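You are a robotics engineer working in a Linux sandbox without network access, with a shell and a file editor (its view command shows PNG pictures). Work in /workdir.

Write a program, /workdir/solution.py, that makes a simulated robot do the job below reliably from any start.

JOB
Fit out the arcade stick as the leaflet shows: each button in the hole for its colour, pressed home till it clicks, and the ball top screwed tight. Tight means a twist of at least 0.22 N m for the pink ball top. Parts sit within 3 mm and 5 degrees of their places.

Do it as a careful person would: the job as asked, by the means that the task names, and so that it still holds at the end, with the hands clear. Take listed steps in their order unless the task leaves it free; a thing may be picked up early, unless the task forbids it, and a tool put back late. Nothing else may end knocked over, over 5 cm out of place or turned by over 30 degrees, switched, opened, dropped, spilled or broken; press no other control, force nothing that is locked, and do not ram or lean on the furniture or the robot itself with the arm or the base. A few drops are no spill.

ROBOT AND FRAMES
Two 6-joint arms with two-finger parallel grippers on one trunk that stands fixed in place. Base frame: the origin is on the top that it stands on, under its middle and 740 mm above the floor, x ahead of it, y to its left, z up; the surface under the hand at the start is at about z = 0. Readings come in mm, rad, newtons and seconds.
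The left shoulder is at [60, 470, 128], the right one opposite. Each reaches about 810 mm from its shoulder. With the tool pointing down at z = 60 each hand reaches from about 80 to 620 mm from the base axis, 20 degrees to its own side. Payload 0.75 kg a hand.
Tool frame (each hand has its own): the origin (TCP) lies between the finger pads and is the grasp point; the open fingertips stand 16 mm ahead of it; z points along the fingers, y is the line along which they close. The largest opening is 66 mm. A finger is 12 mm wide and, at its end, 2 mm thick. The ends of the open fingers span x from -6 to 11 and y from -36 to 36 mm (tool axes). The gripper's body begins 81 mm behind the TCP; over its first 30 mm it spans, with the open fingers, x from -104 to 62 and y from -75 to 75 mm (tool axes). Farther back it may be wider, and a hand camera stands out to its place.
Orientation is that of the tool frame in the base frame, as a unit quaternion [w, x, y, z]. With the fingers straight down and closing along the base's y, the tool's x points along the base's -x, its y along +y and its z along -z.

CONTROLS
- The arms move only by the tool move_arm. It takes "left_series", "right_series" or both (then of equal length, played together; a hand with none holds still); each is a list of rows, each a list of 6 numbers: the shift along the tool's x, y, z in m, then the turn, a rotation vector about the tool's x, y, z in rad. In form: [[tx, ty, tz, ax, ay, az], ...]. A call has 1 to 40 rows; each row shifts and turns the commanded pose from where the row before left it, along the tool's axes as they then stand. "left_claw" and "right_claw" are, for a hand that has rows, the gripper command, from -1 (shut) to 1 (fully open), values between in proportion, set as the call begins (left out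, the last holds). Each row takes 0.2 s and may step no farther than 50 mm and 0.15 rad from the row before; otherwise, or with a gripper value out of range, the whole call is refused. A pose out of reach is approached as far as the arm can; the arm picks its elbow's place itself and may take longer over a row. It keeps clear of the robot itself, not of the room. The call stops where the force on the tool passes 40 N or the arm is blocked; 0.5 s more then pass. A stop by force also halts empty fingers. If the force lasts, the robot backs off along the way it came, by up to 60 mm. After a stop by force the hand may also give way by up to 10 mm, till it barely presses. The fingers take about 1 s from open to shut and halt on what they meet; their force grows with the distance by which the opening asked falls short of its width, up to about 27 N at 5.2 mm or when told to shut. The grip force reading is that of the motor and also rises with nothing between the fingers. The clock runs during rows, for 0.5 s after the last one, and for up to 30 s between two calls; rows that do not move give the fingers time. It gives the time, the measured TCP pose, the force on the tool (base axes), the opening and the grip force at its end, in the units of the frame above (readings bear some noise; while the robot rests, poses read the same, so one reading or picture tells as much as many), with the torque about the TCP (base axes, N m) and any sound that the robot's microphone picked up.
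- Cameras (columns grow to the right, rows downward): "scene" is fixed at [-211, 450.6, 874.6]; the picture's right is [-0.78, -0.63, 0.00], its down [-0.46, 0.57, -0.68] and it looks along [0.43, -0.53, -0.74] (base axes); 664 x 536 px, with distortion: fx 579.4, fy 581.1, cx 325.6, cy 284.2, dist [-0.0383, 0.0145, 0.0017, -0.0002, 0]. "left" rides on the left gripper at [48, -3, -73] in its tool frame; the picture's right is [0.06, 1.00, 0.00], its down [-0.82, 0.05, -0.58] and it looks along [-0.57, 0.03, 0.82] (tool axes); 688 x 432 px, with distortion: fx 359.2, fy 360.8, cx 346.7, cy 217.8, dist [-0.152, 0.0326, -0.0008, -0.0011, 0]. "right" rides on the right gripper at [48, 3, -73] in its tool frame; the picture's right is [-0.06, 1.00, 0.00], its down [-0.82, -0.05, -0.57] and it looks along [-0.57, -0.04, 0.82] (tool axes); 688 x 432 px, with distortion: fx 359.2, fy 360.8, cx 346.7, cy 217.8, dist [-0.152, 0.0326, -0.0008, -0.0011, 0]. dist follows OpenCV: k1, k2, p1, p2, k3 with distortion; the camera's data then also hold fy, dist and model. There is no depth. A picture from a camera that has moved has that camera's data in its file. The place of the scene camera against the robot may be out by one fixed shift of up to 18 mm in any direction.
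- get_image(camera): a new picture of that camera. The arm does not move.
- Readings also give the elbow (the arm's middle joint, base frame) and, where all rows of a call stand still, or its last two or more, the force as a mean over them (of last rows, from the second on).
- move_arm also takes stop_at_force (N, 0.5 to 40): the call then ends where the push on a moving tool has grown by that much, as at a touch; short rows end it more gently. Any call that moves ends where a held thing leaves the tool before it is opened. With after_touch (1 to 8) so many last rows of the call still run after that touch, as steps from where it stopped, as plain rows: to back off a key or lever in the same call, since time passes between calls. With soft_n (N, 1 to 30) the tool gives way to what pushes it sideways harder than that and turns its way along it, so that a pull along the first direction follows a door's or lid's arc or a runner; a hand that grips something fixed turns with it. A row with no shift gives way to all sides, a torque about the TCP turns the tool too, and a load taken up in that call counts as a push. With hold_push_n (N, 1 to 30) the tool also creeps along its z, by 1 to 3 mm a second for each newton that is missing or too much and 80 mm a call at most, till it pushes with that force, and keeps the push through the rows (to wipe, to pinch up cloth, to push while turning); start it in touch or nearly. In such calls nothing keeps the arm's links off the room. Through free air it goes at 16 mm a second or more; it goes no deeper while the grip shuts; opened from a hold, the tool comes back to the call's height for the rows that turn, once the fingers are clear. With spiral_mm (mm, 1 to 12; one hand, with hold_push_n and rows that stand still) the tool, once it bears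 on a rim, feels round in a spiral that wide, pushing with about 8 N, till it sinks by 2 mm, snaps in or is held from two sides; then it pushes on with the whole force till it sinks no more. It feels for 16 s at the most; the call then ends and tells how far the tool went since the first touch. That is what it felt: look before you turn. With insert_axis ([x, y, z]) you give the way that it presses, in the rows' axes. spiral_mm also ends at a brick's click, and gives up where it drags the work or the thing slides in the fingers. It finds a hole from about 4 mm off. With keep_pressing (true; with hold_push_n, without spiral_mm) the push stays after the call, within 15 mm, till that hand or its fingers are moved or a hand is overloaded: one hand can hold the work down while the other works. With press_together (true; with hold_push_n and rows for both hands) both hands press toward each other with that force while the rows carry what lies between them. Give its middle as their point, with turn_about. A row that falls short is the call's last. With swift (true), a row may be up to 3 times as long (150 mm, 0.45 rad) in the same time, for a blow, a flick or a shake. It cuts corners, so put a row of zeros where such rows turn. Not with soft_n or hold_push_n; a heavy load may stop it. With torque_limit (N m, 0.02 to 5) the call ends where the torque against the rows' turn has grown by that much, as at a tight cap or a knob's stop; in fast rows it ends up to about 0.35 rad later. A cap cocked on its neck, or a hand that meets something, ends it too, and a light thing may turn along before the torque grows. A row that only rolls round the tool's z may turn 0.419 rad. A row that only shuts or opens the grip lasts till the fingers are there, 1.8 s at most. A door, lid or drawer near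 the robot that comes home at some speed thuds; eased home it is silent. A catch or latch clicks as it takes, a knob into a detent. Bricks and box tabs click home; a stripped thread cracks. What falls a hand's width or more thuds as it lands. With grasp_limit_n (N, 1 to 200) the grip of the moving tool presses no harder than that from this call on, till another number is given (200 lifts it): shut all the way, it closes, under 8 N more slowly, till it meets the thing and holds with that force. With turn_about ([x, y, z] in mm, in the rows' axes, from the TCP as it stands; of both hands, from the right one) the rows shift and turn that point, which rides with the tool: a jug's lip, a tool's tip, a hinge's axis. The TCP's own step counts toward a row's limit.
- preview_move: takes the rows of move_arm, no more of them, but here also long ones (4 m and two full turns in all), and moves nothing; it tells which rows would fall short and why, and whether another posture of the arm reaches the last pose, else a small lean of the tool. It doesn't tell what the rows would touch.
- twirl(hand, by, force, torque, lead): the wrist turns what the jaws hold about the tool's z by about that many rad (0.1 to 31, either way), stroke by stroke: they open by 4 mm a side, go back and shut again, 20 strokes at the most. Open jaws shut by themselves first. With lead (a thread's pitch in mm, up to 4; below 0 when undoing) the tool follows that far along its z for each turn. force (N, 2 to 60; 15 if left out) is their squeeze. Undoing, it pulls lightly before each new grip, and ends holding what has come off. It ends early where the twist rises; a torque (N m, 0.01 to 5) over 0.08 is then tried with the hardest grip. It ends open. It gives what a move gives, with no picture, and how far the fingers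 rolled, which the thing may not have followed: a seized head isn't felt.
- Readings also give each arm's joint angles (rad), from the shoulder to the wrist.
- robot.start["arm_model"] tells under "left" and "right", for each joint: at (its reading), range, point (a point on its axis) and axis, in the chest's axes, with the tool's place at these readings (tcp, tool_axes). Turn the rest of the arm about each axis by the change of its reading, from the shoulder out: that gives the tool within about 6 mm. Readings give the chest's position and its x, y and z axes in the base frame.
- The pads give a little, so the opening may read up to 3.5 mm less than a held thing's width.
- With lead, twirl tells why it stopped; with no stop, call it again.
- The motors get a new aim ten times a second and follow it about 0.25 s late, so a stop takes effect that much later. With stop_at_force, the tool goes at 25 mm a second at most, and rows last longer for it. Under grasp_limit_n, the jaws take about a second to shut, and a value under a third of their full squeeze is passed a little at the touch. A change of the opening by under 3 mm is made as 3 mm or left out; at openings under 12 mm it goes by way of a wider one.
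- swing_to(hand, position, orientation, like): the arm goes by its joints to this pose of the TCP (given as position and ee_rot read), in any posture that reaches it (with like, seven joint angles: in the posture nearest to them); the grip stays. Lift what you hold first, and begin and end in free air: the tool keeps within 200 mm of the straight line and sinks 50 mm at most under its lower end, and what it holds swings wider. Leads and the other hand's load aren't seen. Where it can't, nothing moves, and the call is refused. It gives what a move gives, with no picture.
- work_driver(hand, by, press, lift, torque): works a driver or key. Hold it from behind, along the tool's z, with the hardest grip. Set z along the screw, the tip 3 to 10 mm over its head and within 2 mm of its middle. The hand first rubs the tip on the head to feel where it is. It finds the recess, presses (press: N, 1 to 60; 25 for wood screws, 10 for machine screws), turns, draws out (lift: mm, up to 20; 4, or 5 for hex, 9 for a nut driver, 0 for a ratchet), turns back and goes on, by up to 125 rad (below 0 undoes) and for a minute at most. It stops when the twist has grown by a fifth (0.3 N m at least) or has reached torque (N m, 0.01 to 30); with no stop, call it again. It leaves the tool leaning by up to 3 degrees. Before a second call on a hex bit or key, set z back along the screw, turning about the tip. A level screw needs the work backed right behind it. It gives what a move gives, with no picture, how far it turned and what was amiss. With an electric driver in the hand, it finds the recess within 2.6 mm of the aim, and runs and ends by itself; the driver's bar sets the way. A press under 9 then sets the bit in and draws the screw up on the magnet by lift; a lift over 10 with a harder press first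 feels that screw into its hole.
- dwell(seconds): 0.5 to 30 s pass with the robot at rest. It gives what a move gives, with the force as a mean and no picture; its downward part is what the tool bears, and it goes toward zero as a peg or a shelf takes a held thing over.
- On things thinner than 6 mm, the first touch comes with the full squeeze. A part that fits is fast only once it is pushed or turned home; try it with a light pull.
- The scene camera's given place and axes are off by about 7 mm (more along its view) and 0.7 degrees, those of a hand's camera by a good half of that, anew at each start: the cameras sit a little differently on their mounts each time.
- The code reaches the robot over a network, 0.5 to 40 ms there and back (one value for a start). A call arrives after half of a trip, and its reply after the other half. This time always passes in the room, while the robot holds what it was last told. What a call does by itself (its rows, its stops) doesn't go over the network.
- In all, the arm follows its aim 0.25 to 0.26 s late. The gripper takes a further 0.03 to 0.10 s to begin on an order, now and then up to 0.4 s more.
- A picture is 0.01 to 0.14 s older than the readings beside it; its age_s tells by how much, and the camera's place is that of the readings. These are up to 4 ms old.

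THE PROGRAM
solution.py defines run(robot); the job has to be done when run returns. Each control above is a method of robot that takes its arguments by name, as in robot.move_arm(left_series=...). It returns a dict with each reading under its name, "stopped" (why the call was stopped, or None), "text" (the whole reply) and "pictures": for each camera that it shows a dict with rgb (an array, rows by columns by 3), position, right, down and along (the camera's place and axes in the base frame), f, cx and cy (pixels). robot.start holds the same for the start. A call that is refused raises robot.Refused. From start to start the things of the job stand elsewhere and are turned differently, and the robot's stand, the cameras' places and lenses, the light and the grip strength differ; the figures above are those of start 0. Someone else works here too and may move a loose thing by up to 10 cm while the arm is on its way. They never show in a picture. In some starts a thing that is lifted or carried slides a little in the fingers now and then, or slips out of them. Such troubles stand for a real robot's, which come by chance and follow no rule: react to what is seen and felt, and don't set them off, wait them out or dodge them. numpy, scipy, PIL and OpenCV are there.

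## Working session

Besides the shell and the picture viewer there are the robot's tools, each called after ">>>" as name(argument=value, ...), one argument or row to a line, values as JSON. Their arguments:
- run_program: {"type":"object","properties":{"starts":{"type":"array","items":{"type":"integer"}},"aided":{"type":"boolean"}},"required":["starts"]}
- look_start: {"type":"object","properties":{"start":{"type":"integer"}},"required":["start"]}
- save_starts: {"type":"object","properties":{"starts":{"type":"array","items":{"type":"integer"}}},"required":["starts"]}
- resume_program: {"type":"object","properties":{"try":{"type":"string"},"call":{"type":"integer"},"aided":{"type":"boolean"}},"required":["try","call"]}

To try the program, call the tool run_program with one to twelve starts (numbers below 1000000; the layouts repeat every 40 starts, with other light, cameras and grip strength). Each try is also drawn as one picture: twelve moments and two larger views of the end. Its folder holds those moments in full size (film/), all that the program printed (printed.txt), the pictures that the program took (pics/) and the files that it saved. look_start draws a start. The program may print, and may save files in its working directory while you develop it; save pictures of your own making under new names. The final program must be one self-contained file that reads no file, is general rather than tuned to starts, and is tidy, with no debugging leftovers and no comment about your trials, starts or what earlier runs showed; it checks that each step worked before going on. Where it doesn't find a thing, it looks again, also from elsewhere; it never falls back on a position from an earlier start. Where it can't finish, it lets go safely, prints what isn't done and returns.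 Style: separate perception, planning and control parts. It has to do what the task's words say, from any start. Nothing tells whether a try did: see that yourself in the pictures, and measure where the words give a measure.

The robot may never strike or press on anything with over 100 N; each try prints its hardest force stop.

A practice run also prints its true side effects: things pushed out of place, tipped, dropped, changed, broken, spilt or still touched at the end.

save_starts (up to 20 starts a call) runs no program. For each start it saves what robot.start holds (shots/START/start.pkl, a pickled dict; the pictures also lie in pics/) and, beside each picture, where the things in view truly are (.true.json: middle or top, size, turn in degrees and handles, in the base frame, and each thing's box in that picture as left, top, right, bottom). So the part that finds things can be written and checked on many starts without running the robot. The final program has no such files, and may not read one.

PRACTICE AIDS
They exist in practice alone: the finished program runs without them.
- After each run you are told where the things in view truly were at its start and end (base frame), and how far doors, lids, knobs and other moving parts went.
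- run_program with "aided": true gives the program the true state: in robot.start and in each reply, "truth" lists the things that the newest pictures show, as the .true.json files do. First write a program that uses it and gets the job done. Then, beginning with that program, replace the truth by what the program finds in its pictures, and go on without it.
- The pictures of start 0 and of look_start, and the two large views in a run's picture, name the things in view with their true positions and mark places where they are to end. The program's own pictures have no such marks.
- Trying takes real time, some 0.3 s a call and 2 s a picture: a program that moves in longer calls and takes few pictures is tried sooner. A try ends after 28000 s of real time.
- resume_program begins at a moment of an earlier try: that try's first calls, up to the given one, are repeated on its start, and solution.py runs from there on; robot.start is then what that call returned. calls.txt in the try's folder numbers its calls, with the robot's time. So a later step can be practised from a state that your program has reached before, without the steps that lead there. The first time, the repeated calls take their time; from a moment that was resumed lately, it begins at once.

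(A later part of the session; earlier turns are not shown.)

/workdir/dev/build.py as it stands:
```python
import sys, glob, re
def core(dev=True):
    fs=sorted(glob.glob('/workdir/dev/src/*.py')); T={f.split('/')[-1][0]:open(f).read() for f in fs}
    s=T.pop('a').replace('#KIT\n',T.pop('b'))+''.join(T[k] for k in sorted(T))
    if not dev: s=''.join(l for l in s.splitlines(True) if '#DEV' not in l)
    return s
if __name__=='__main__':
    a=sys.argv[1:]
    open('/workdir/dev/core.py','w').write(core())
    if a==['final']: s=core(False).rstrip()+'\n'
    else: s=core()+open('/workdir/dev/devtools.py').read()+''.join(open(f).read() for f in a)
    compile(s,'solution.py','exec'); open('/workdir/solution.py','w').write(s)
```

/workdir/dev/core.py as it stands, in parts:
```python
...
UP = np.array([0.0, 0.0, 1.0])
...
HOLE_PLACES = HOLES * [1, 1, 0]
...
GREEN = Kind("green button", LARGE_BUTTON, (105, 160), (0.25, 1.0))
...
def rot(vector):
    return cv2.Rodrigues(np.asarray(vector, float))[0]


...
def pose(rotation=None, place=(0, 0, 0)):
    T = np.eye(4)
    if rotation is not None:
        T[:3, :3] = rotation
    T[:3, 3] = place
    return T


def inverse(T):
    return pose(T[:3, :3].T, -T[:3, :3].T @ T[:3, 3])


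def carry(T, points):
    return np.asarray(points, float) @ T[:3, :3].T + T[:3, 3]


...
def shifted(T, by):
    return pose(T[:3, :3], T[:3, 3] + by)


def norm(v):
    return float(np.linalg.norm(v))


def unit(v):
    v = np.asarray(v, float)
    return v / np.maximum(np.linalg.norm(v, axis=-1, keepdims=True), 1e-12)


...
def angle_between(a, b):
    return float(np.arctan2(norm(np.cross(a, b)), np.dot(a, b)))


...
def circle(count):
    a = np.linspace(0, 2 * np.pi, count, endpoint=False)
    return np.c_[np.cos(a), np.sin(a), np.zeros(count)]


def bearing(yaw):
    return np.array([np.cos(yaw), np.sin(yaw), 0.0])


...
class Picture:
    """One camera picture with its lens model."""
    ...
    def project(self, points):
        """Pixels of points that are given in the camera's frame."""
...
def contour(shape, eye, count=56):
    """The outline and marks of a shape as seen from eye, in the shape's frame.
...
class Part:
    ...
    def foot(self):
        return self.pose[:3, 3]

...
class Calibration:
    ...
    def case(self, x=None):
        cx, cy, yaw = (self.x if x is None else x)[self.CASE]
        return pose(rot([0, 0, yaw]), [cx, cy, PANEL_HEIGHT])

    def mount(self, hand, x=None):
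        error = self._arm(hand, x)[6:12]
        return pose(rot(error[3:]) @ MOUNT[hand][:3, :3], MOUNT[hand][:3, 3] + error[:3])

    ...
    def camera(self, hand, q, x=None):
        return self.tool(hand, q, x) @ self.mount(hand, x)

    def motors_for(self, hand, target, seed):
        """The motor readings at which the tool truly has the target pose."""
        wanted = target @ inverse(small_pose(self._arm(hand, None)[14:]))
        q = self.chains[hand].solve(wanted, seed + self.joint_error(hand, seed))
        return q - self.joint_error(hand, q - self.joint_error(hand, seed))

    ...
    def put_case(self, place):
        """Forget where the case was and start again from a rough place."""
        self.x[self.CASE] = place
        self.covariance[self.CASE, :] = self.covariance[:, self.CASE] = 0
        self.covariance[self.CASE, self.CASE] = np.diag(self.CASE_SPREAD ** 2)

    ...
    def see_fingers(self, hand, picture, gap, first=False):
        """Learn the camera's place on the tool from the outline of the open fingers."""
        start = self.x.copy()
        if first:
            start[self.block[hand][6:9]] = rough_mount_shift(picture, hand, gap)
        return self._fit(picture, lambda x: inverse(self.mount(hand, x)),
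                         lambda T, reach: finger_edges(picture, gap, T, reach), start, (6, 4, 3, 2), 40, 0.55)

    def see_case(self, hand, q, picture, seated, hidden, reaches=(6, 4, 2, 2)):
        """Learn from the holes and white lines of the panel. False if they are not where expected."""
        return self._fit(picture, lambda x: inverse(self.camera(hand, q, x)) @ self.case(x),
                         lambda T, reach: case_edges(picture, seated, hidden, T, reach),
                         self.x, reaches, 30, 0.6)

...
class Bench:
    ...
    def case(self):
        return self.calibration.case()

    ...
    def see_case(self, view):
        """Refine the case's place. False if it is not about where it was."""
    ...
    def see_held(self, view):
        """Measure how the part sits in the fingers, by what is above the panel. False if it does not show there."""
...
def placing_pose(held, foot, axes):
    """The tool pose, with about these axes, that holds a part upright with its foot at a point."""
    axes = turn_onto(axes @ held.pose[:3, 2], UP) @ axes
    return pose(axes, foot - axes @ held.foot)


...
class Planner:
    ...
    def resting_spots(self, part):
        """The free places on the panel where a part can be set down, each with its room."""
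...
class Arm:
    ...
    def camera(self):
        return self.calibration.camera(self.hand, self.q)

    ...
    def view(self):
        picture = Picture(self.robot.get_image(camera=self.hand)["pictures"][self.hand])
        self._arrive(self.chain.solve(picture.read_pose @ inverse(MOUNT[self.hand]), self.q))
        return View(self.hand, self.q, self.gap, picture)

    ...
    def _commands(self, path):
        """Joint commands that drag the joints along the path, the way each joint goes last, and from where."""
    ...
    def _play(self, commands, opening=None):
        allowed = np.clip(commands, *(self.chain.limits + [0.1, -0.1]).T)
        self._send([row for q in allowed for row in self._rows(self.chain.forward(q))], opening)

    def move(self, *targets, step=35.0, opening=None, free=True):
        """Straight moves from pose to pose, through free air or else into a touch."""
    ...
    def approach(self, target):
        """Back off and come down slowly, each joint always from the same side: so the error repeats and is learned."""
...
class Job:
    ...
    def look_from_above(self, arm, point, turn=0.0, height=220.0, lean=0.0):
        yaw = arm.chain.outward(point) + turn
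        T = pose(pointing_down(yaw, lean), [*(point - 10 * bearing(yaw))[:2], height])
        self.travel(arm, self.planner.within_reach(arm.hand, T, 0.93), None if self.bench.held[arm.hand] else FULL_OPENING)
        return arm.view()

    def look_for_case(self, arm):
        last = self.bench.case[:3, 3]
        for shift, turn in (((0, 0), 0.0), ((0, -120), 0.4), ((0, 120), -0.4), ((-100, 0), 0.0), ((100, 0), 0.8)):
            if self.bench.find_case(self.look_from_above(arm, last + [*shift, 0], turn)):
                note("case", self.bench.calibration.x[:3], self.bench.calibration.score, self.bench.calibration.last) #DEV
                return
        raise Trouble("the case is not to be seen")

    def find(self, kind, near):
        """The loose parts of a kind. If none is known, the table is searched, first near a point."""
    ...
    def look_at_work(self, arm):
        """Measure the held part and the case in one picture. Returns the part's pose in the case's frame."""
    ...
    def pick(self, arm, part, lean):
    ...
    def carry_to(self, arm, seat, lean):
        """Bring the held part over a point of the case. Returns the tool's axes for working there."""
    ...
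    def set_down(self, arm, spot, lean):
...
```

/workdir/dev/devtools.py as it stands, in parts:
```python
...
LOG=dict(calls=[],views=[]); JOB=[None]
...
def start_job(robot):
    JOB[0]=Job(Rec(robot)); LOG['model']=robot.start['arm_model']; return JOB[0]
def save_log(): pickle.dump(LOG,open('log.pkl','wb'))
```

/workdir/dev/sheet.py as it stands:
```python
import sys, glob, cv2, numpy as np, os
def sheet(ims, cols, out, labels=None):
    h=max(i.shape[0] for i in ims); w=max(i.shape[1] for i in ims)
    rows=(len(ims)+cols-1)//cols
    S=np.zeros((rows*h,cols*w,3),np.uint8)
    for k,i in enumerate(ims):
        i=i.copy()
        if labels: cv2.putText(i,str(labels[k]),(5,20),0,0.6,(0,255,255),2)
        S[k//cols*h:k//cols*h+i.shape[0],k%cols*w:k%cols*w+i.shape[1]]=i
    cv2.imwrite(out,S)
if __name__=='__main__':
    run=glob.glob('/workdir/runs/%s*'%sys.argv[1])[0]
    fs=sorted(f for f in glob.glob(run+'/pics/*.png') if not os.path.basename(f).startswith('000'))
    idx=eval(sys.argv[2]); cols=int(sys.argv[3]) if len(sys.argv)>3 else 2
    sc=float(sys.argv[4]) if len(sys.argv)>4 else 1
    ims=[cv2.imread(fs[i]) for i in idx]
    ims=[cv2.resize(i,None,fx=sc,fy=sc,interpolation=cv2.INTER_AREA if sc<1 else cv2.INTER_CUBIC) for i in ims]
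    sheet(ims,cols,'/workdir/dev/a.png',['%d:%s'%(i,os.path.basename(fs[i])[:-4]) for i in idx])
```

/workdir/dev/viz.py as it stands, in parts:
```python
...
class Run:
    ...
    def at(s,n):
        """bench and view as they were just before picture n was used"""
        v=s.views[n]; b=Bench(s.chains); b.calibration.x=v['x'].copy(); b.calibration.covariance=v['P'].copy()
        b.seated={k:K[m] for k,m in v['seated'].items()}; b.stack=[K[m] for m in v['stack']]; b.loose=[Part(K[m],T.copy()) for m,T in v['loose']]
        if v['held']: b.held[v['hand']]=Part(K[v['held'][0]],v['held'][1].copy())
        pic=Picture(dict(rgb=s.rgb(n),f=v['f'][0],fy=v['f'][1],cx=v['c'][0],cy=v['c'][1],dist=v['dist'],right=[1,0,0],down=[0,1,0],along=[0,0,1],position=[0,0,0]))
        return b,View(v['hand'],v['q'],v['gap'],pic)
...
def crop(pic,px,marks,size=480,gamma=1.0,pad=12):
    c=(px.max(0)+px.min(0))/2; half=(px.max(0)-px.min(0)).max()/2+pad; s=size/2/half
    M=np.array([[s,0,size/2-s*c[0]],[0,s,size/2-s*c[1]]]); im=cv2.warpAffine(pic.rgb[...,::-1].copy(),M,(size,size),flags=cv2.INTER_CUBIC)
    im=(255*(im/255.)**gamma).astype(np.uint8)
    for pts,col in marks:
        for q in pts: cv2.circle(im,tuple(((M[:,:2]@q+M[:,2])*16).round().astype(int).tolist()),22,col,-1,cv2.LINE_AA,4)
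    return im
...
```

```bash
cd /workdir; cat runs/008_start3/printed.txt | cut -c1-260; sed -n '/^def run/,$p' runs/008_start3/solution.py | cut -c1-330
```

```text
  look 0 cal True (329, 331) change [ 4.28 -3.51 -0.83] [-2.47  1.49  0.24]
  look 1 cal True (355, 362) change [0.02 0.49 0.01] [ 0.16 -0.01 -0.04]
  look 2 cal True (310, 311) change [-0.01  0.16  0.23] [ 0.   -0.05 -0.12]
go  [-0.8 -1.8  0. ] rot 0.3 F [-0.1 -1.  -3.4]  
go  [1.3 0.6 2.6] rot 0.9 F [5.  1.9 1.2]  
go hover [-0.6 -1.1  0.4] [-2.6 -0.4 -3.2] [-1.2 -0.3 -1.3] rot 0.5 F [-0.5  0.3 -3.8]  
go down [1.9 0.8 1. ] [ 1.  -0.5  0.3] rot 0.4 F [1.6 0.4 1.5]  
gripped tcp(case) [287.1   51.79 -18.33] gap 31.8 gf 32.8 F [2.3 0.5 6.5] Tq [-0.05, 0.09, -0.09] t 20.8 None 
go lift [-0.  -0.2 -0.8] rot 0.3 F [ 0.   0.1 -3.8]  
lifted tcp(case) [286.03  52.23  76.19] gap 31.8 gf 33.3 F [ 0.   0.1 -3.8] Tq [0.02, -0.06, 0.01] t 21.9 None 
go above [ 0.9 -4.6 -5. ] rot 0.8 F [-3.2 -6.1 -1.1]  
  look 7 above True (182, 192) change [ 1.12 -0.41  0.52] [-0.09  0.05  0.1 ]
go near [0.5 3.4 2.4] [-0.4  0.3 -1. ] [ 0.3  0.1 -0.8] [ 0.7 -0.9  1.2] rot 0.2 F [-1.  -1.8 -2.3]  
  look 8 near True (155, 171) change [-0.89  0.6  -0.24] [ 0.03 -0.04 -0.05]
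go near [1.  1.  0.9] [-0.4  0.1 -0.5] rot 0.2 F [4.  9.6 0.2]  
go in [0.1 0.2 6.9] rot 0.3 F [-0.5  0.6 -2.2] stopped in row 4 (right hand): the force on the tool changed by as much as was asked; the commanded pose now lies on the row's line, as far along as the tool got stopped in row 4 (right hand): the force on the too
in tcp(case) [-14.99  -2.84  27.87] gap 31.8 gf 33.0 F [-0.5  0.6 -2.2] Tq [0.24, -0.15, 0.0] t 31.4 stopped in row 4 (right hand): the force on the tool changed by as much as was asked; the commanded pose now lies on the row's line, as far along as the tool g
   truth red arcade button [-10.58  -4.15  12.  ] [50.0, 80.0] tilt 3 yaw -53.0
   truth red arcade button [295.36 -24.54 -35.  ] [4.0, 32.0] tilt 0 yaw -90.0
opened tcp(case) [-11.13  -3.37  28.64] gap 39.8 gf 0.0 F [-2.2 -4.1 -1.4] Tq [0.14, -0.03, 0.01] t 32.4 None 
go up [-2.5 -1.6 -6.8] rot 1.8 F [-0.6 -1.9 -3.1]  
   truth red arcade button [-11.58  -4.26  -4.  ] [35.0, 63.0] tilt 0 yaw -58.0
   truth red arcade button [295.36 -24.54 -35.  ] [4.0, 32.0] tilt 0 yaw -90.0
go press [-1.3  0.1  5. ] rot 1.0 F [-0.3 -2.1 -0.4] stopped in row 5 (right hand): the force on the tool changed by as much as was asked; the commanded pose now lies on the row's line, as far along as the tool got heard: snap | stopped in row 5 (right hand): 
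touch tcp(case) [-14.77  -4.21  24.04] gap 0.0 gf 25.7 F [-0.3 -2.1 -0.4] Tq [0.13, -0.07, 0.01] t 36.9 stopped in row 5 (right hand): the force on the tool changed by as much as was asked; the commanded pose now lies on the row's line, as far along as the too
push10 tcp(case) [-15.08  -4.    23.92] gap 0.0 gf 25.7 F [-0.6  0.  10.4] Tq [-0.23, 0.13, -0.02] t 38.6 None 
push20 tcp(case) [-15.06  -4.05  23.87] gap 0.0 gf 25.9 F [-3.  -6.7 22. ] Tq [-0.47, 0.25, -0.01] t 40.3 None 
go up [  2.   -3.3 -18.3] rot 1.4 F [-2.4 -3.7 -1.8]  
   truth red arcade button [-11.58  -4.26  -5.  ] [34.0, 62.0] tilt 0 yaw -58.0
   truth red arcade button [295.36 -24.54 -35.  ] [4.0, 32.0] tilt 0 yaw -90.0
go  [ 0.3 -0.1 -8.9] rot 0.8 F [-0.7 -0.4 -3.1]  
go  [1.  3.6 1.3] rot 0.4 F [2.6 4.7 0.4]  
go hover [-1.2 -1.3  0. ] [-1.7 -3.5 -3.2] [ 0.3 -0.9 -1.2] rot 0.5 F [ 0.7 -0.3 -3.6]  
go down [1.6 0.9 2.1] [0.  0.  0.2] rot 0.2 F [-0.1  0.7  2.3]  
gripped tcp(case) [219.32 -31.76 -18.56] gap 31.8 gf 33.0 F [1.1 0.6 4.2] Tq [-0.1, 0.05, 0.0] t 49.8 None 
go lift [ 2.3 -0.3 -0.4] rot 0.5 F [-0.1 -0.1 -3.4]  
lifted tcp(case) [218.37 -28.59  76.6 ] gap 31.8 gf 32.2 F [-0.1 -0.1 -3.4] Tq [0.09, -0.01, -0.02] t 51.0 None 
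go above [-1.6 -2.8  0.1] rot 0.3 F [-2.5 -4.9 -2.4]  
  look 17 above True (215, 228) change [ 1.06 -0.25  0.16] [-0.06 -0.03  0.02]
go near [-0.4  3.7 -0.1] [-2.   0.6 -0.9] [-0.3  0.5  1. ] [0.5 0.5 0.5] rot 0.2 F [4.3 6.4 0.6]  
  look 18 near True (162, 190) change [-0.96  0.39  0.09] [-0.02 -0.03 -0.03]
go near [-0.2  0.2 -0.6] [-1.  -1.1  0.6] [ 1.2  0.1 -2. ] [1.1 0.2 1.2] rot 0.7 F [ 1.3  2.9 -2.1]  
in tcp(case) [26.88 19.38 29.2 ] gap 31.6 gf 33.1 F [ 6.6  7.6 10.4] Tq [-0.05, 0.14, 0.03] t 76.6 None the right tool went since the first touch: [5.2, -9.7, -1.3]
   truth yellow arcade button [29.18 19.2  15.  ] [54.0, 82.0] tilt 0 yaw -81.0
   truth yellow arcade button [361.96  57.84 -35.  ] [4.0, 32.0] tilt 0 yaw -90.0
opened tcp(case) [27.21 19.4  29.29] gap 39.8 gf 0.1 F [-1.1 -0.1  0.2] Tq [0.02, -0.02, 0.04] t 78.4 None 
go up [ -5.7  -7.4 -14.5] rot 2.2 F [-3.5 -6.5 -0.4]  
   truth yellow arcade button [25.48  6.74  9.  ] [37.0, 88.0] tilt 46 yaw -80.0
   truth yellow arcade button [361.96  57.84 -35.  ] [4.0, 32.0] tilt 0 yaw -90.0
go press [-7.  -5.2 22. ] rot 1.3 F [-0.4  1.4  5.5] stopped in row 3 (right hand): the force on the tool changed by as much as was asked; the commanded pose now lies on the row's line, as far along as the tool got stopped in row 3 (right hand): the force on t
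touch tcp(case) [28.26  3.8  40.98] gap 8.5 gf 32.9 F [-0.4  1.4  5.5] Tq [0.04, 0.05, 0.02] t 81.7 stopped in row 3 (right hand): the force on the tool changed by as much as was asked; the commanded pose now lies on the row's line, as far along as the tool go
push10 tcp(case) [27.23  4.24 41.16] gap 8.3 gf 32.8 F [-1.4  0.7 12.3] Tq [-0.12, 0.18, 0.02] t 83.4 None 
push20 tcp(case) [26.13  4.5  41.39] gap 8.1 gf 32.6 F [-2.1 -2.2 22.1] Tq [-0.25, 0.21, 0.0] t 85.2 None 
go up [-6.2 -2.2 -9.2] rot 1.3 F [-8.4 -7.3  8. ]  
   truth yellow arcade button [23.5   6.53 11.  ] [37.0, 91.0] tilt 57 yaw -83.0
   truth yellow arcade button [361.96  57.84 -35.  ] [4.0, 32.0] tilt 0 yaw -90.0
go  [ 4.1 -2.6 -9.3] rot 0.8 F [1.2 1.2 0.8] stopped in row 2 (right hand): the held thing left the tool; the commanded pose is now the measured one stopped in row 2 (right hand): the held thing left the tool; the commanded pose is now the measured one
go  [-0.6  0.2  2.8] rot 1.3 F [3.7 0.7 0.7]  
go hover [0.4 1.6 4.7] [-0.5  0.2 -1.6] [-1.3 -1.3 -0.9] rot 0.6 F [-0.2 -1.9 -3.3]  
go down [ 1.4 -0.7  1.3] [ 0.4  0.2 -0.1] rot 0.2 F [ 1.1 -0.5  2.8]  
gripped tcp(case) [368.35 -13.72 -18.63] gap 31.6 gf 32.8 F [0.3 0.1 7.1] Tq [0.03, 0.21, -0.02] t 95.6 None 
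go lift [-2.2 -1.6 -2.6] rot 0.6 F [ 1.  -0.9 -4.9]  
lifted tcp(case) [370.76 -15.88  74.41] gap 31.6 gf 32.9 F [ 1.  -0.9 -4.9] Tq [0.01, -0.15, 0.04] t 97.0 None 
go above [ 0.8 -1.5 -2.2] rot 0.7 F [-2.7 -4.7 -2. ]  
  look 27 above True (145, 157) change [ 0.08 -0.08  0.17] [ 0.01 -0.04  0.03]
go near [-0.   1.   0.1] [-0.1  0.3 -1.4] [-0.5 -0.5  1.2] [-0.7 -1.4  0.3] rot 0.2 F [-2.7 -4.7 -0.9]  
  look 28 near True (117, 135) change [-0.47 -0.01 -0.11] [ 0.01 -0.1  -0.04]
go near [-0.2 -0.4 -0.9] [1.  1.5 1. ] [1.1 1.6 1.7] [ 0.3 -1.   0. ] rot 0.2 F [0.  0.3 1.4]  
go in [-0.2 -1.8 10.1] rot 0.4 F [-0.6 -2.7 -1.3] stopped in row 4 (right hand): the force on the tool changed by as much as was asked; the commanded pose now lies on the row's line, as far along as the tool got stopped in row 4 (right hand): the force on the 
in tcp(case) [98.8   1.42 31.12] gap 31.6 gf 33.0 F [-0.6 -2.7 -1.3] Tq [0.13, -0.06, -0.01] t 107.0 stopped in row 4 (right hand): the force on the tool changed by as much as was asked; the commanded pose now lies on the row's line, as far along as the tool g
   truth blue arcade button [105.83  -1.72  15.  ] [53.0, 83.0] tilt 5 yaw -48.0
   truth blue arcade button [204.78 116.51 -35.  ] [4.0, 32.0] tilt 0 yaw -90.0
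spiral tcp(case) [101.64   0.18  29.68] gap 31.6 gf 33.2 F [0.3 0.3 6.7] Tq [0.13, -0.2, 0.03] t 124.4 None the right tool went since the first touch: [-2.3, -3.7, -1.0]
   truth blue arcade button [108.92  -2.4   15.  ] [53.0, 83.0] tilt 3 yaw -44.0
   truth blue arcade button [204.78 116.51 -35.  ] [4.0, 32.0] tilt 0 yaw -90.0
opened tcp(case) [101.85   0.39  29.66] gap 39.6 gf 0.2 F [0.8 1.6 0.3] Tq [-0.12, 0.08, 0.02] t 126.2 None 
go up [-3.3 -3.6 -7.2] rot 2.1 F [-3.5 -5.9 -0.7]  
   truth blue arcade button [108.92  -2.4   15.  ] [54.0, 82.0] tilt 0 yaw -44.0
   truth blue arcade button [204.78 116.51 -35.  ] [4.0, 32.0] tilt 0 yaw -90.0
go press [-2.5 -2.5 20.8] rot 2.1 F [-1.1 -2.3 -1.3] stopped in row 1 (right hand): the force on the tool changed by as much as was asked; the commanded pose now lies on the row's line, as far along as the tool got stopped in row 1 (right hand): the force on t
touch tcp(case) [99.7  -0.75 39.85] gap 22.4 gf 32.9 F [-1.1 -2.3 -1.3] Tq [0.09, -0.1, -0.01] t 129.3 stopped in row 1 (right hand): the force on the tool changed by as much as was asked; the commanded pose now lies on the row's line, as far along as the tool
push10 tcp(case) [96.84  1.36 39.68] gap 22.4 gf 32.9 F [-0.7 -0.8  9.3] Tq [-0.08, 0.16, 0.01] t 131.1 None 
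push20 tcp(case) [90.87  5.21 38.4 ] gap 22.4 gf 32.9 F [ 4.2  5.  21.6] Tq [-0.15, 0.36, -0.05] t 132.8 None 
go up [ -2.1  -2.5 -11.1] rot 1.7 F [3.8 5.3 2.8]  
   truth blue arcade button [109.13  -4.39  15.  ] [53.0, 83.0] tilt 3 yaw -45.0
   truth blue arcade button [204.78 116.51 -35.  ] [4.0, 32.0] tilt 0 yaw -90.0
def run(robot):
    E=Ex(robot); h='right'; a=E.arm[h]; cal=E.cal
    try:
      for name,k,mode in (('red',3,'plain'),('yellow',4,'spiral'),('blue',6,'off')):
        p=E.part(name); yaw=a.chain.outward(p); R=pointing_down(yaw); at=lambda z: pose(R,np.r_[p[:2],z]-R@[3,0,0])
        E.go(h,shifted(a.tool,[0,0,150-a.tool[2,3]])); E.go(h,at(150),opening=50); E.go(h,at(65),'hover',3); E.look(h,'hover',False)
        E.go(h,at(35),'down',2,1.0,step=12); E.look(h,'down',False)
        a.grip(0); E.state(h,'gripped'); E.look(h,'gripped',False)
        E.go(h,at(130),'lift'); E.state(h,'lifted'); E.look(h,'lifted',False)
        H=carry(cal.case(),HOLES[k]*[1,1,0]); R=pointing_down(a.chain.outward(H)); off=R@[1.5,1.5,0] if mode=='off' else 0
        over=lambda z: pose(R,H+off+[0,0,z+31]-R@[3,0,0])
        def hide(pic):
            m=pic.blank(); P=np.vstack([circle(24)*18+[3,0,z] for z in (2,32)]); cv2.fillConvexPoly(m,cv2.convexHull(pic.project(carry(inverse(cal.mount(h)),P)).astype(np.int32)),1); return m>0
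        E.go(h,over(45),'above'); E.look(h,'above',hide=hide)
        E.go(h,over(7),'near',4); E.look(h,'near',hide=hide); E.go(h,over(7),'near',4)
        if mode=='spiral':
            a.send([[0]*6]*3,hold_push_n=8,spiral_mm=4)
        else: E.go(h,over(-10),'in',step=4,stop_at_force=8)
        E.state(h,'in'); E.look(h,'in',False); E.truth(name)
        if mode=='off': a.send([[0]*6]*3,hold_push_n=8,spiral_mm=4); E.state(h,'spiral'); E.look(h,'spiral',False); E.truth(name)
        a.grip(40); E.state(h,'opened'); E.open.remove(k)
        E.go(h,over(15),'up',step=15); E.look(h,'released',False); E.truth(name)
        a.grip(0)
        E.go(h,over(-12),'press',step=5,stop_at_force=6); E.state(h,'touch'); E.look(h,'touch',False)
        for f in (10,20):
            a.send([[0]*6]*6,hold_push_n=f); E.state(h,'push%d'%f)
        E.go(h,over(20),'up',step=15); E.look(h,'pressed',False); E.truth(name)
    finally: E.save()
```

```bash
cd /workdir; sed -n '228,260p' runs/016_start0/calls.txt | cut -c1-200; python3 - <<'E'
import sys; sys.path.insert(0,'dev')
from viz import *
R=Run('016')
print(sorted(R.file)[-14:])
for n in range(228,242):
    c=R.calls[n-1]; r=c[2]
    if c[0]=='move_arm': print(n,c[0],len(c[1]['right_series']),c[1].get('right_claw'),r['right_position'],r['right_contact_force'],r['right_finger_gap'])
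E
```

```text
228 238.2 s get_image
229 239.9 s move_arm
230 239.9 s get_image
231 241.6 s move_arm
232 241.7 s get_image
233 244.0 s move_arm
234 244.0 s get_image
235 245.7 s move_arm
236 245.8 s get_image
237 247.1 s move_arm
238 248.7 s move_arm
239 248.7 s get_image
240 248.8 s get_image
241 253.4 s move_arm
242 253.5 s get_image
243 256.1 s move_arm
244 258.0 s move_arm
245 259.2 s move_arm
246 264.9 s move_arm
247 264.9 s get_image
[218, 220, 222, 224, 226, 228, 230, 232, 234, 236, 239, 240, 242, 247]
229 move_arm 4 None [297.7, -103.5, 79.4] [-0.4, -0.6, 6.0] 31.8
231 move_arm 4 None [298.1, -103.1, 90.6] [-0.2, 0.3, -2.7] 31.8
233 move_arm 7 None [297.0, -105.2, 88.2] [0.5, 0.1, 2.2] 31.8
235 move_arm 4 None [296.8, -104.7, 81.9] [1.6, 0.7, 1.7] 31.8
237 move_arm 1 0.16363636363636358 [296.7, -105.0, 80.7] [0.1, 1.0, 1.8] 38.9
238 move_arm 5 None [296.6, -105.4, 104.4] [0.1, -0.1, -3.6] 38.9
241 move_arm 19 0.49696969696969684 [306.1, -429.1, 68.5] [0.7, -0.5, 2.0] 49.0
```

```bash
cd /workdir; python3 dev/viz.py 016 "[20,22,182,234,236,239]" 3 "(180,520,130,400,1.3)"
```

```text
(no output)
```

View /workdir/dev/a.png

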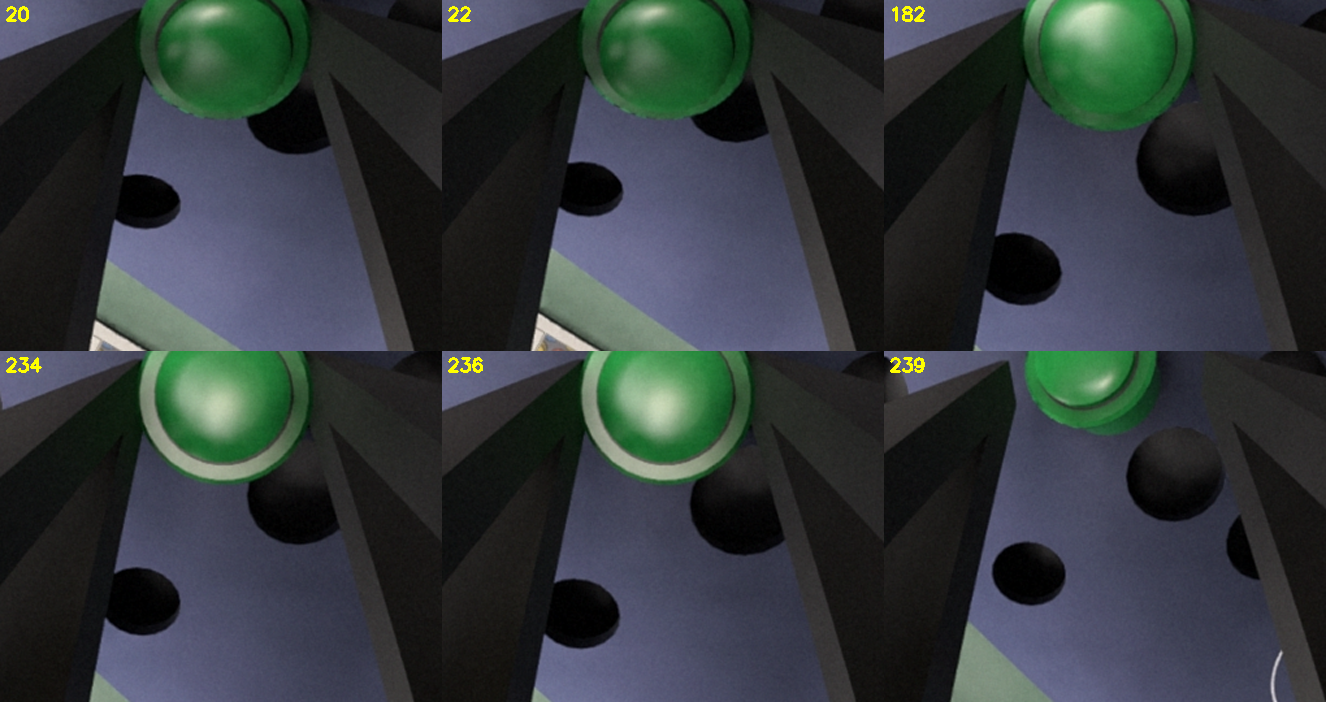

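```bash
cd /workdir; cat > dev/t1.py <<'E'
import sys; sys.path.insert(0,'/workdir/dev')
from viz import *
R=Run('016'); ims=[]; lab=[]
for n in eval(sys.argv[1]):
    b,v=R.at(n); b.see_held(v); b.see_case(v); h=b.held[v.hand]; cal=b.calibration
    T=inverse(cal.mount(v.hand))@h.pose
    px=v.picture.project(carry(T,contour(h.kind.shape,inverse(T)[:3,3])[0]))
    Tc=inverse(cal.camera(v.hand,v.q))@b.case
    ph=v.picture.project(carry(Tc,HOLE_PLACES[5]+14.85*circle(48)))
    im=crop(v.picture,px,[(px,(0,255,255)),(ph,(255,0,255))],size=450,gamma=0.6,pad=16); ims.append(im); lab.append(str(n))
sheet(ims,3,'/workdir/dev/a.png',lab)
E
python3 dev/t1.py "[18,20,24,26,180,182]"
```

```text
(no output)
```

View /workdir/dev/a.png

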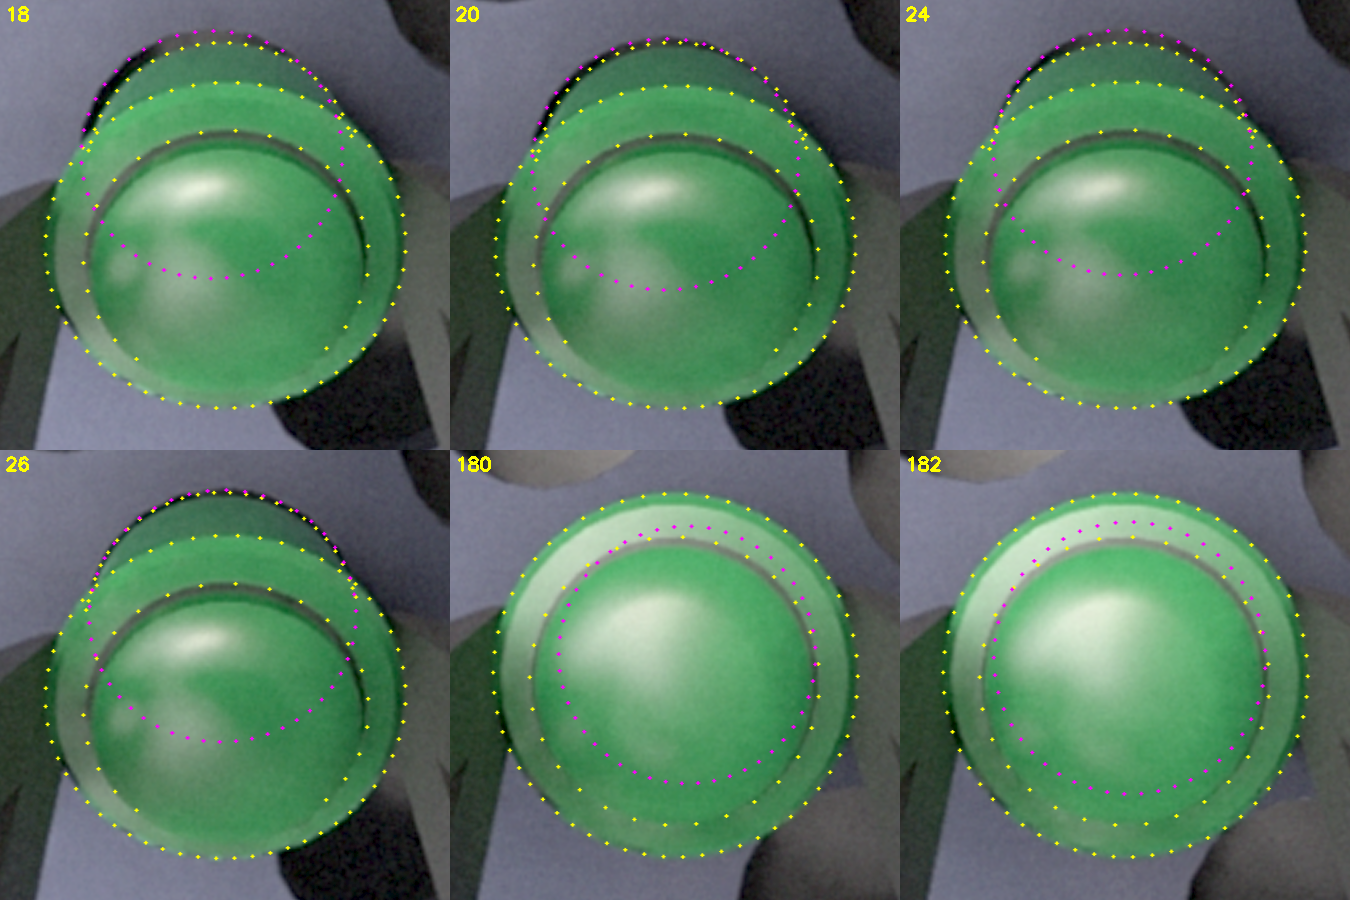

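```bash
cd /workdir; cat > dev/e7.py <<'E'
def run(robot):
    J=start_job(robot); B=J.bench; a=J.arms['right']; rng=np.random.default_rng(2)
    try:
        cal=B.calibration
        for arm in J.arms.values(): cal.see_fingers(arm.hand, Picture(robot.start["pictures"][arm.hand]), arm.gap, True)
        cal.put_case([280,0,0]); J.look_for_case(a)
        for turn,height,lean in ((0.9,170,-0.15),(-0.9,150,0.0)):
            v=J.look_from_above(a,B.case[:3,3],turn,height,lean); cal.see_fingers('right',v.picture,v.gap); B.see_case(v)
        def state(seat):
            T=J.look_at_work(a); Rt=(inverse(B.case)@a.tool)[:3,:3]; ex=unit(Rt[:,0]*[1,1,0]); M=np.array([ex,np.cross(ex,UP),UP])
            return M@(T[:3,3]-seat),np.degrees(M@T[:3,2])[:2],M
        def fetch(part,hole):
            J.pick(a,part,0); axes=J.carry_to(a,HOLE_PLACES[hole],0); state(HOLE_PLACES[hole])
            a.approach(placing_pose(B.held['right'],carry(B.case,HOLE_PLACES[hole]+6*UP),axes)); return axes,state(HOLE_PLACES[hole])[2]
        seat=HOLE_PLACES[5]; axes,M=fetch(J.find(GREEN,np.array([200,-380,0]))[0],5); h=B.held['right']
        for i in range(60):
            mode=('twist','circle','both')[i%3]
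            off=M.T@np.r_[rng.normal(0,0.6,2)+[0.7,0],0]
            a.approach(placing_pose(h,carry(B.case,seat+off+2*UP),axes)); e0,t0,_=state(seat); f0=h.foot.copy(); ax0=h.pose[:3,2].copy()
            enc=lambda: M@(carry(inverse(B.case)@a.tool,f0)-seat)
            T0=a.tool; P=carry(T0,f0); path=[a.q]
            zs=np.r_[np.linspace(e0[2],-0.5,3)[1:],np.linspace(-0.5,-5,11)[1:],-5,-5]
            ph=np.array([0,.12,.24,.24,.12,0,-.12,-.24,-.24,-.12,0,.12,.12,0])*(mode!='circle')
            for k,(z,f) in enumerate(zip(zs,ph)):
                c=0.8*bearing(k*np.pi/3)*(mode!='twist')*(1<k<13)
                T=shifted(pose(None,P)@pose(rot([0,0,f]))@pose(None,-P)@T0,(z-e0[2])*UP+c)
                path.append(cal.motors_for('right',T,path[-1]))
            a._play(a._commands(path[1:])[0]); n1=enc(); F=a.force; e1,t1,_=state(seat)
            print('T',i,len(LOG['calls']),mode,'hover',e0,'| enc',n1,'Fz',F[2],'| seen',e1,t1.round(1),'inhand %.1f %.1f'%(h.foot[0],np.degrees(h.pose[0,2])),'q%.2f'%h.quality)
            a.move(shifted(a.tool,(5-e1[2])*UP),step=4)
            if abs(h.pose[0,2])>0.1 or angle_between(ax0,h.pose[:3,2])>0.03: state(seat)
            if abs(h.pose[0,2])>0.12:
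                print('regrip'); spot=min(J.planner.resting_spots(h),key=lambda s:norm((s[0]-a.chain.shoulder)[:2])-8*s[1])[0]
                J.set_down(a,spot,0); axes,M=fetch(B.loose[-1],5); h=B.held['right']
    except Exception: traceback.print_exc(file=sys.stdout)
    finally: save_log()
E
python3 dev/build.py dev/e7.py
```

```text
(no output)
```

>>> run_program(
  starts=[0],
  aided=true,
)

```text
start 0: the program ran to its end; ended at 516 s after 345 calls; force stops 0; side effects: as button3 is still touched; picture: runs/017_start0/film.png
truly, at the start (base frame, mm): arcade stick case middle [290.0, -51.0, 44.0], turned -90.0 degrees; shaft sleeve middle [303.0, 179.0, 17.0], turned -100.0 degrees; dust washer middle [316.0, 253.0, 17.0], turned -100.0 degrees; red arcade button middle [300.0, -355.0, 18.0], turned -90.0 degrees; yellow arcade button middle [225.0, -280.0, 18.0], turned -90.0 degrees; green arcade button middle [375.0, -355.0, 18.0], turned -90.0 degrees; blue arcade button middle [225.0, -430.0, 18.0], turned -90.0 degrees; yellow arcade button middle [300.0, -430.0, 18.0], turned -90.0 degrees; blue arcade button middle [375.0, -280.0, 18.0], turned -90.0 degrees; red arcade button middle [225.0, -355.0, 18.0], turned -90.0 degrees; green arcade button middle [300.0, -280.0, 18.0], turned -90.0 degrees; small white button middle [218.0, 271.0, 18.0], turned -100.0 degrees; small orange button middle [204.0, 197.0, 18.0], turned -100.0 degrees; small white button middle [231.0, 345.0, 18.0], turned -100.0 degrees; pink ball top middle [329.0, 327.0, 20.0], turned -100.0 degrees; purple t-shirt middle [592.0, 438.0, 44.0], its own corners (two of the hem, then the upper outer ends) [[498.0, 430.0, 3.0], [602.0, 456.0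, 2.0], [511.0, 309.0, 12.0], [523.0, 497.0, 1.0]], the middle of its top edge [702.0, 406.0, 5.0], 12% lying open
truly, at the end (base frame, mm): arcade stick case middle [290.0, -51.0, 44.0], turned -90.0 degrees; shaft sleeve middle [303.0, 179.0, 17.0], turned -100.0 degrees; dust washer middle [316.0, 253.0, 17.0], turned -100.0 degrees; red arcade button middle [300.0, -355.0, 18.0], turned -90.0 degrees; yellow arcade button middle [225.0, -280.0, 18.0], turned -90.0 degrees; green arcade button middle [299.0, -113.0, 73.0], turned -47.0 degrees; blue arcade button middle [225.0, -430.0, 18.0], turned -90.0 degrees; yellow arcade button middle [300.0, -430.0, 18.0], turned -90.0 degrees; blue arcade button middle [375.0, -280.0, 18.0], turned -90.0 degrees; red arcade button middle [225.0, -355.0, 18.0], turned -90.0 degrees; green arcade button middle [300.0, -280.0, 18.0], turned -90.0 degrees; small white button middle [218.0, 271.0, 18.0], turned -100.0 degrees; small orange button middle [204.0, 197.0, 18.0], turned -100.0 degrees; small white button middle [231.0, 345.0, 18.0], turned -100.0 degrees; pink ball top middle [329.0, 327.0, 20.0], turned -100.0 degrees; purple t-shirt middle [592.0, 438.0, 44.0], its own corners (two of the hem, then the upper outer ends) [[498.0, 430.0, 3.0], [602.0, 456.0, 2.0], [511.0, 309.0, 12.0], [523.0, 497.0, 1.0]], the middle of its top edge [702.0, 406.0, 5.0], 12% lying open
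-6.97] [-1.8 -0.6] inhand 4.1 -2.8 q1.00
T 43 247 circle hover [-0.18 -0.02  1.78] | enc [ 0.   -0.12 -6.19] Fz 2.7 | seen [-0.22  0.28 -6.15] [-0.  -0.3] inhand 4.0 -2.6 q0.95
T 44 252 both hover [0.42 0.35 2.03] | enc [ 0.02 -0.11 -5.05] Fz 0.2 | seen [-0.21  0.15 -4.75] [ 0.2 -0.1] inhand 4.0 -2.6 q0.95
T 45 257 twist hover [ 1.1  -0.36  2.32] | enc [ 0.7  -0.22 -6.35] Fz 0.5 | seen [ 0.43  0.01 -6.54] [0.2 0. ] inhand 4.0 -2.4 q0.97
T 46 262 circle hover [ 0.54 -0.64  0.78] | enc [ 0.61 -0.48 -5.52] Fz 2.1 | seen [ 0.27 -0.15 -5.38] [0.1 0.1] inhand 3.8 -2.2 q0.97
T 47 267 both hover [-0.75 -0.26  3.3 ] | enc [-0.07 -0.07 -6.39] Fz 3.2 | seen [-0.09  0.02 -6.12] [0.2 0. ] inhand 3.8 -1.9 q0.93
T 48 272 twist hover [1.37 0.05 2.37] | enc [ 1.72  0.14 -7.09] Fz 0.8 | seen [ 0.37  0.5  -8.43] [-0.2 -0.1] inhand 3.8 -1.7 q0.93
T 49 278 circle hover [ 0.23 -0.16  2.54] | enc [-0.52 -0.13 -1.9 ] Fz 7.6 | seen [-0.04 -0.24 -1.41] [-0.8  0.1] inhand 4.0 -2.4 q0.95
T 50 283 both hover [-1.38 -0.3   2.16] | enc [-0.77 -0.14 -7.4 ] Fz 1.4 | seen [ 0.54  0.13 -7.73] [-4.9 -0.2] inhand 5.6 -6.9 q0.96
regrip
[289 433s] set down [-0.47 -0.43 -0.88]
[293 438s] hover green button [338.5 -14.5  53.6] q0.94 moved [-0.12 -0.32 -0.38]
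[294 440s] down [ 0.04 -0.28  0.14]
[295 441s] gripped 31.8
T 51 303 twist hover [0.38 0.55 2.34] | enc [ 0.41  0.16 -6.58] Fz 0.8 | seen [ 0.24  0.24 -6.35] [-0.5  0.4] inhand 3.4 -0.7 q0.97
T 52 308 circle hover [1.06 1.74 1.46] | enc [ 0.49 -0.01 -5.53] Fz 1.8 | seen [ 0.48  0.14 -5.34] [-0.3  0.1] inhand 3.5 -0.8 q0.98
T 53 313 both hover [ 0.02 -0.66  2.07] | enc [ 0.08 -0.95 -4.6 ] Fz -0.5 | seen [ 0.03 -0.22 -4.79] [-0.7 -0.5] inhand 3.8 -1.6 q0.95
T 54 318 twist hover [ 1.49 -0.29  1.62] | enc [ 0.5  -0.43 -6.45] Fz 3.1 | seen [ 0.27  0.11 -6.35] [ 0.2 -0.2] inhand 3.6 -1.3 q0.95
T 55 323 circle hover [ 1.78 -0.05  4.19] | enc [ 1.2   0.3  -0.38] Fz 13.2 | seen [ 0.63 -0.02 -0.64] [-1.4  0.6] inhand 4.8 -3.0 q0.94
T 56 328 both hover [1.61 0.12 3.59] | enc [ 2.19  0.07 -3.59] Fz 0.8 | seen [ 0.26  0.06 -5.04] [-0.5 -1.1] inhand 4.8 -3.6 q0.95
T 57 334 twist hover [0.87 0.41 3.31] | enc [ 0.46 -0.08 -5.73] Fz 0.8 | seen [ 0.15  0.04 -5.46] [ 0.5 -0.2] inhand 4.1 -2.4 q0.97
T 58 339 circle hover [-0.18  0.96  1.94] | enc [-0.2   0.15 -1.22] Fz 10.0 | seen [-0.72  0.51 -1.14] [0.2 0.1] inhand 4.2 -2.4 q0.95
T 59 344 both hover [ 0.21 -0.01  2.18] | enc [-0.04  0.01 -5.87] Fz 2.4 | seen [-0.16 -0.08 -5.76] [0.3 0.5] inhand 4.1 -2.2 q0.97
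```

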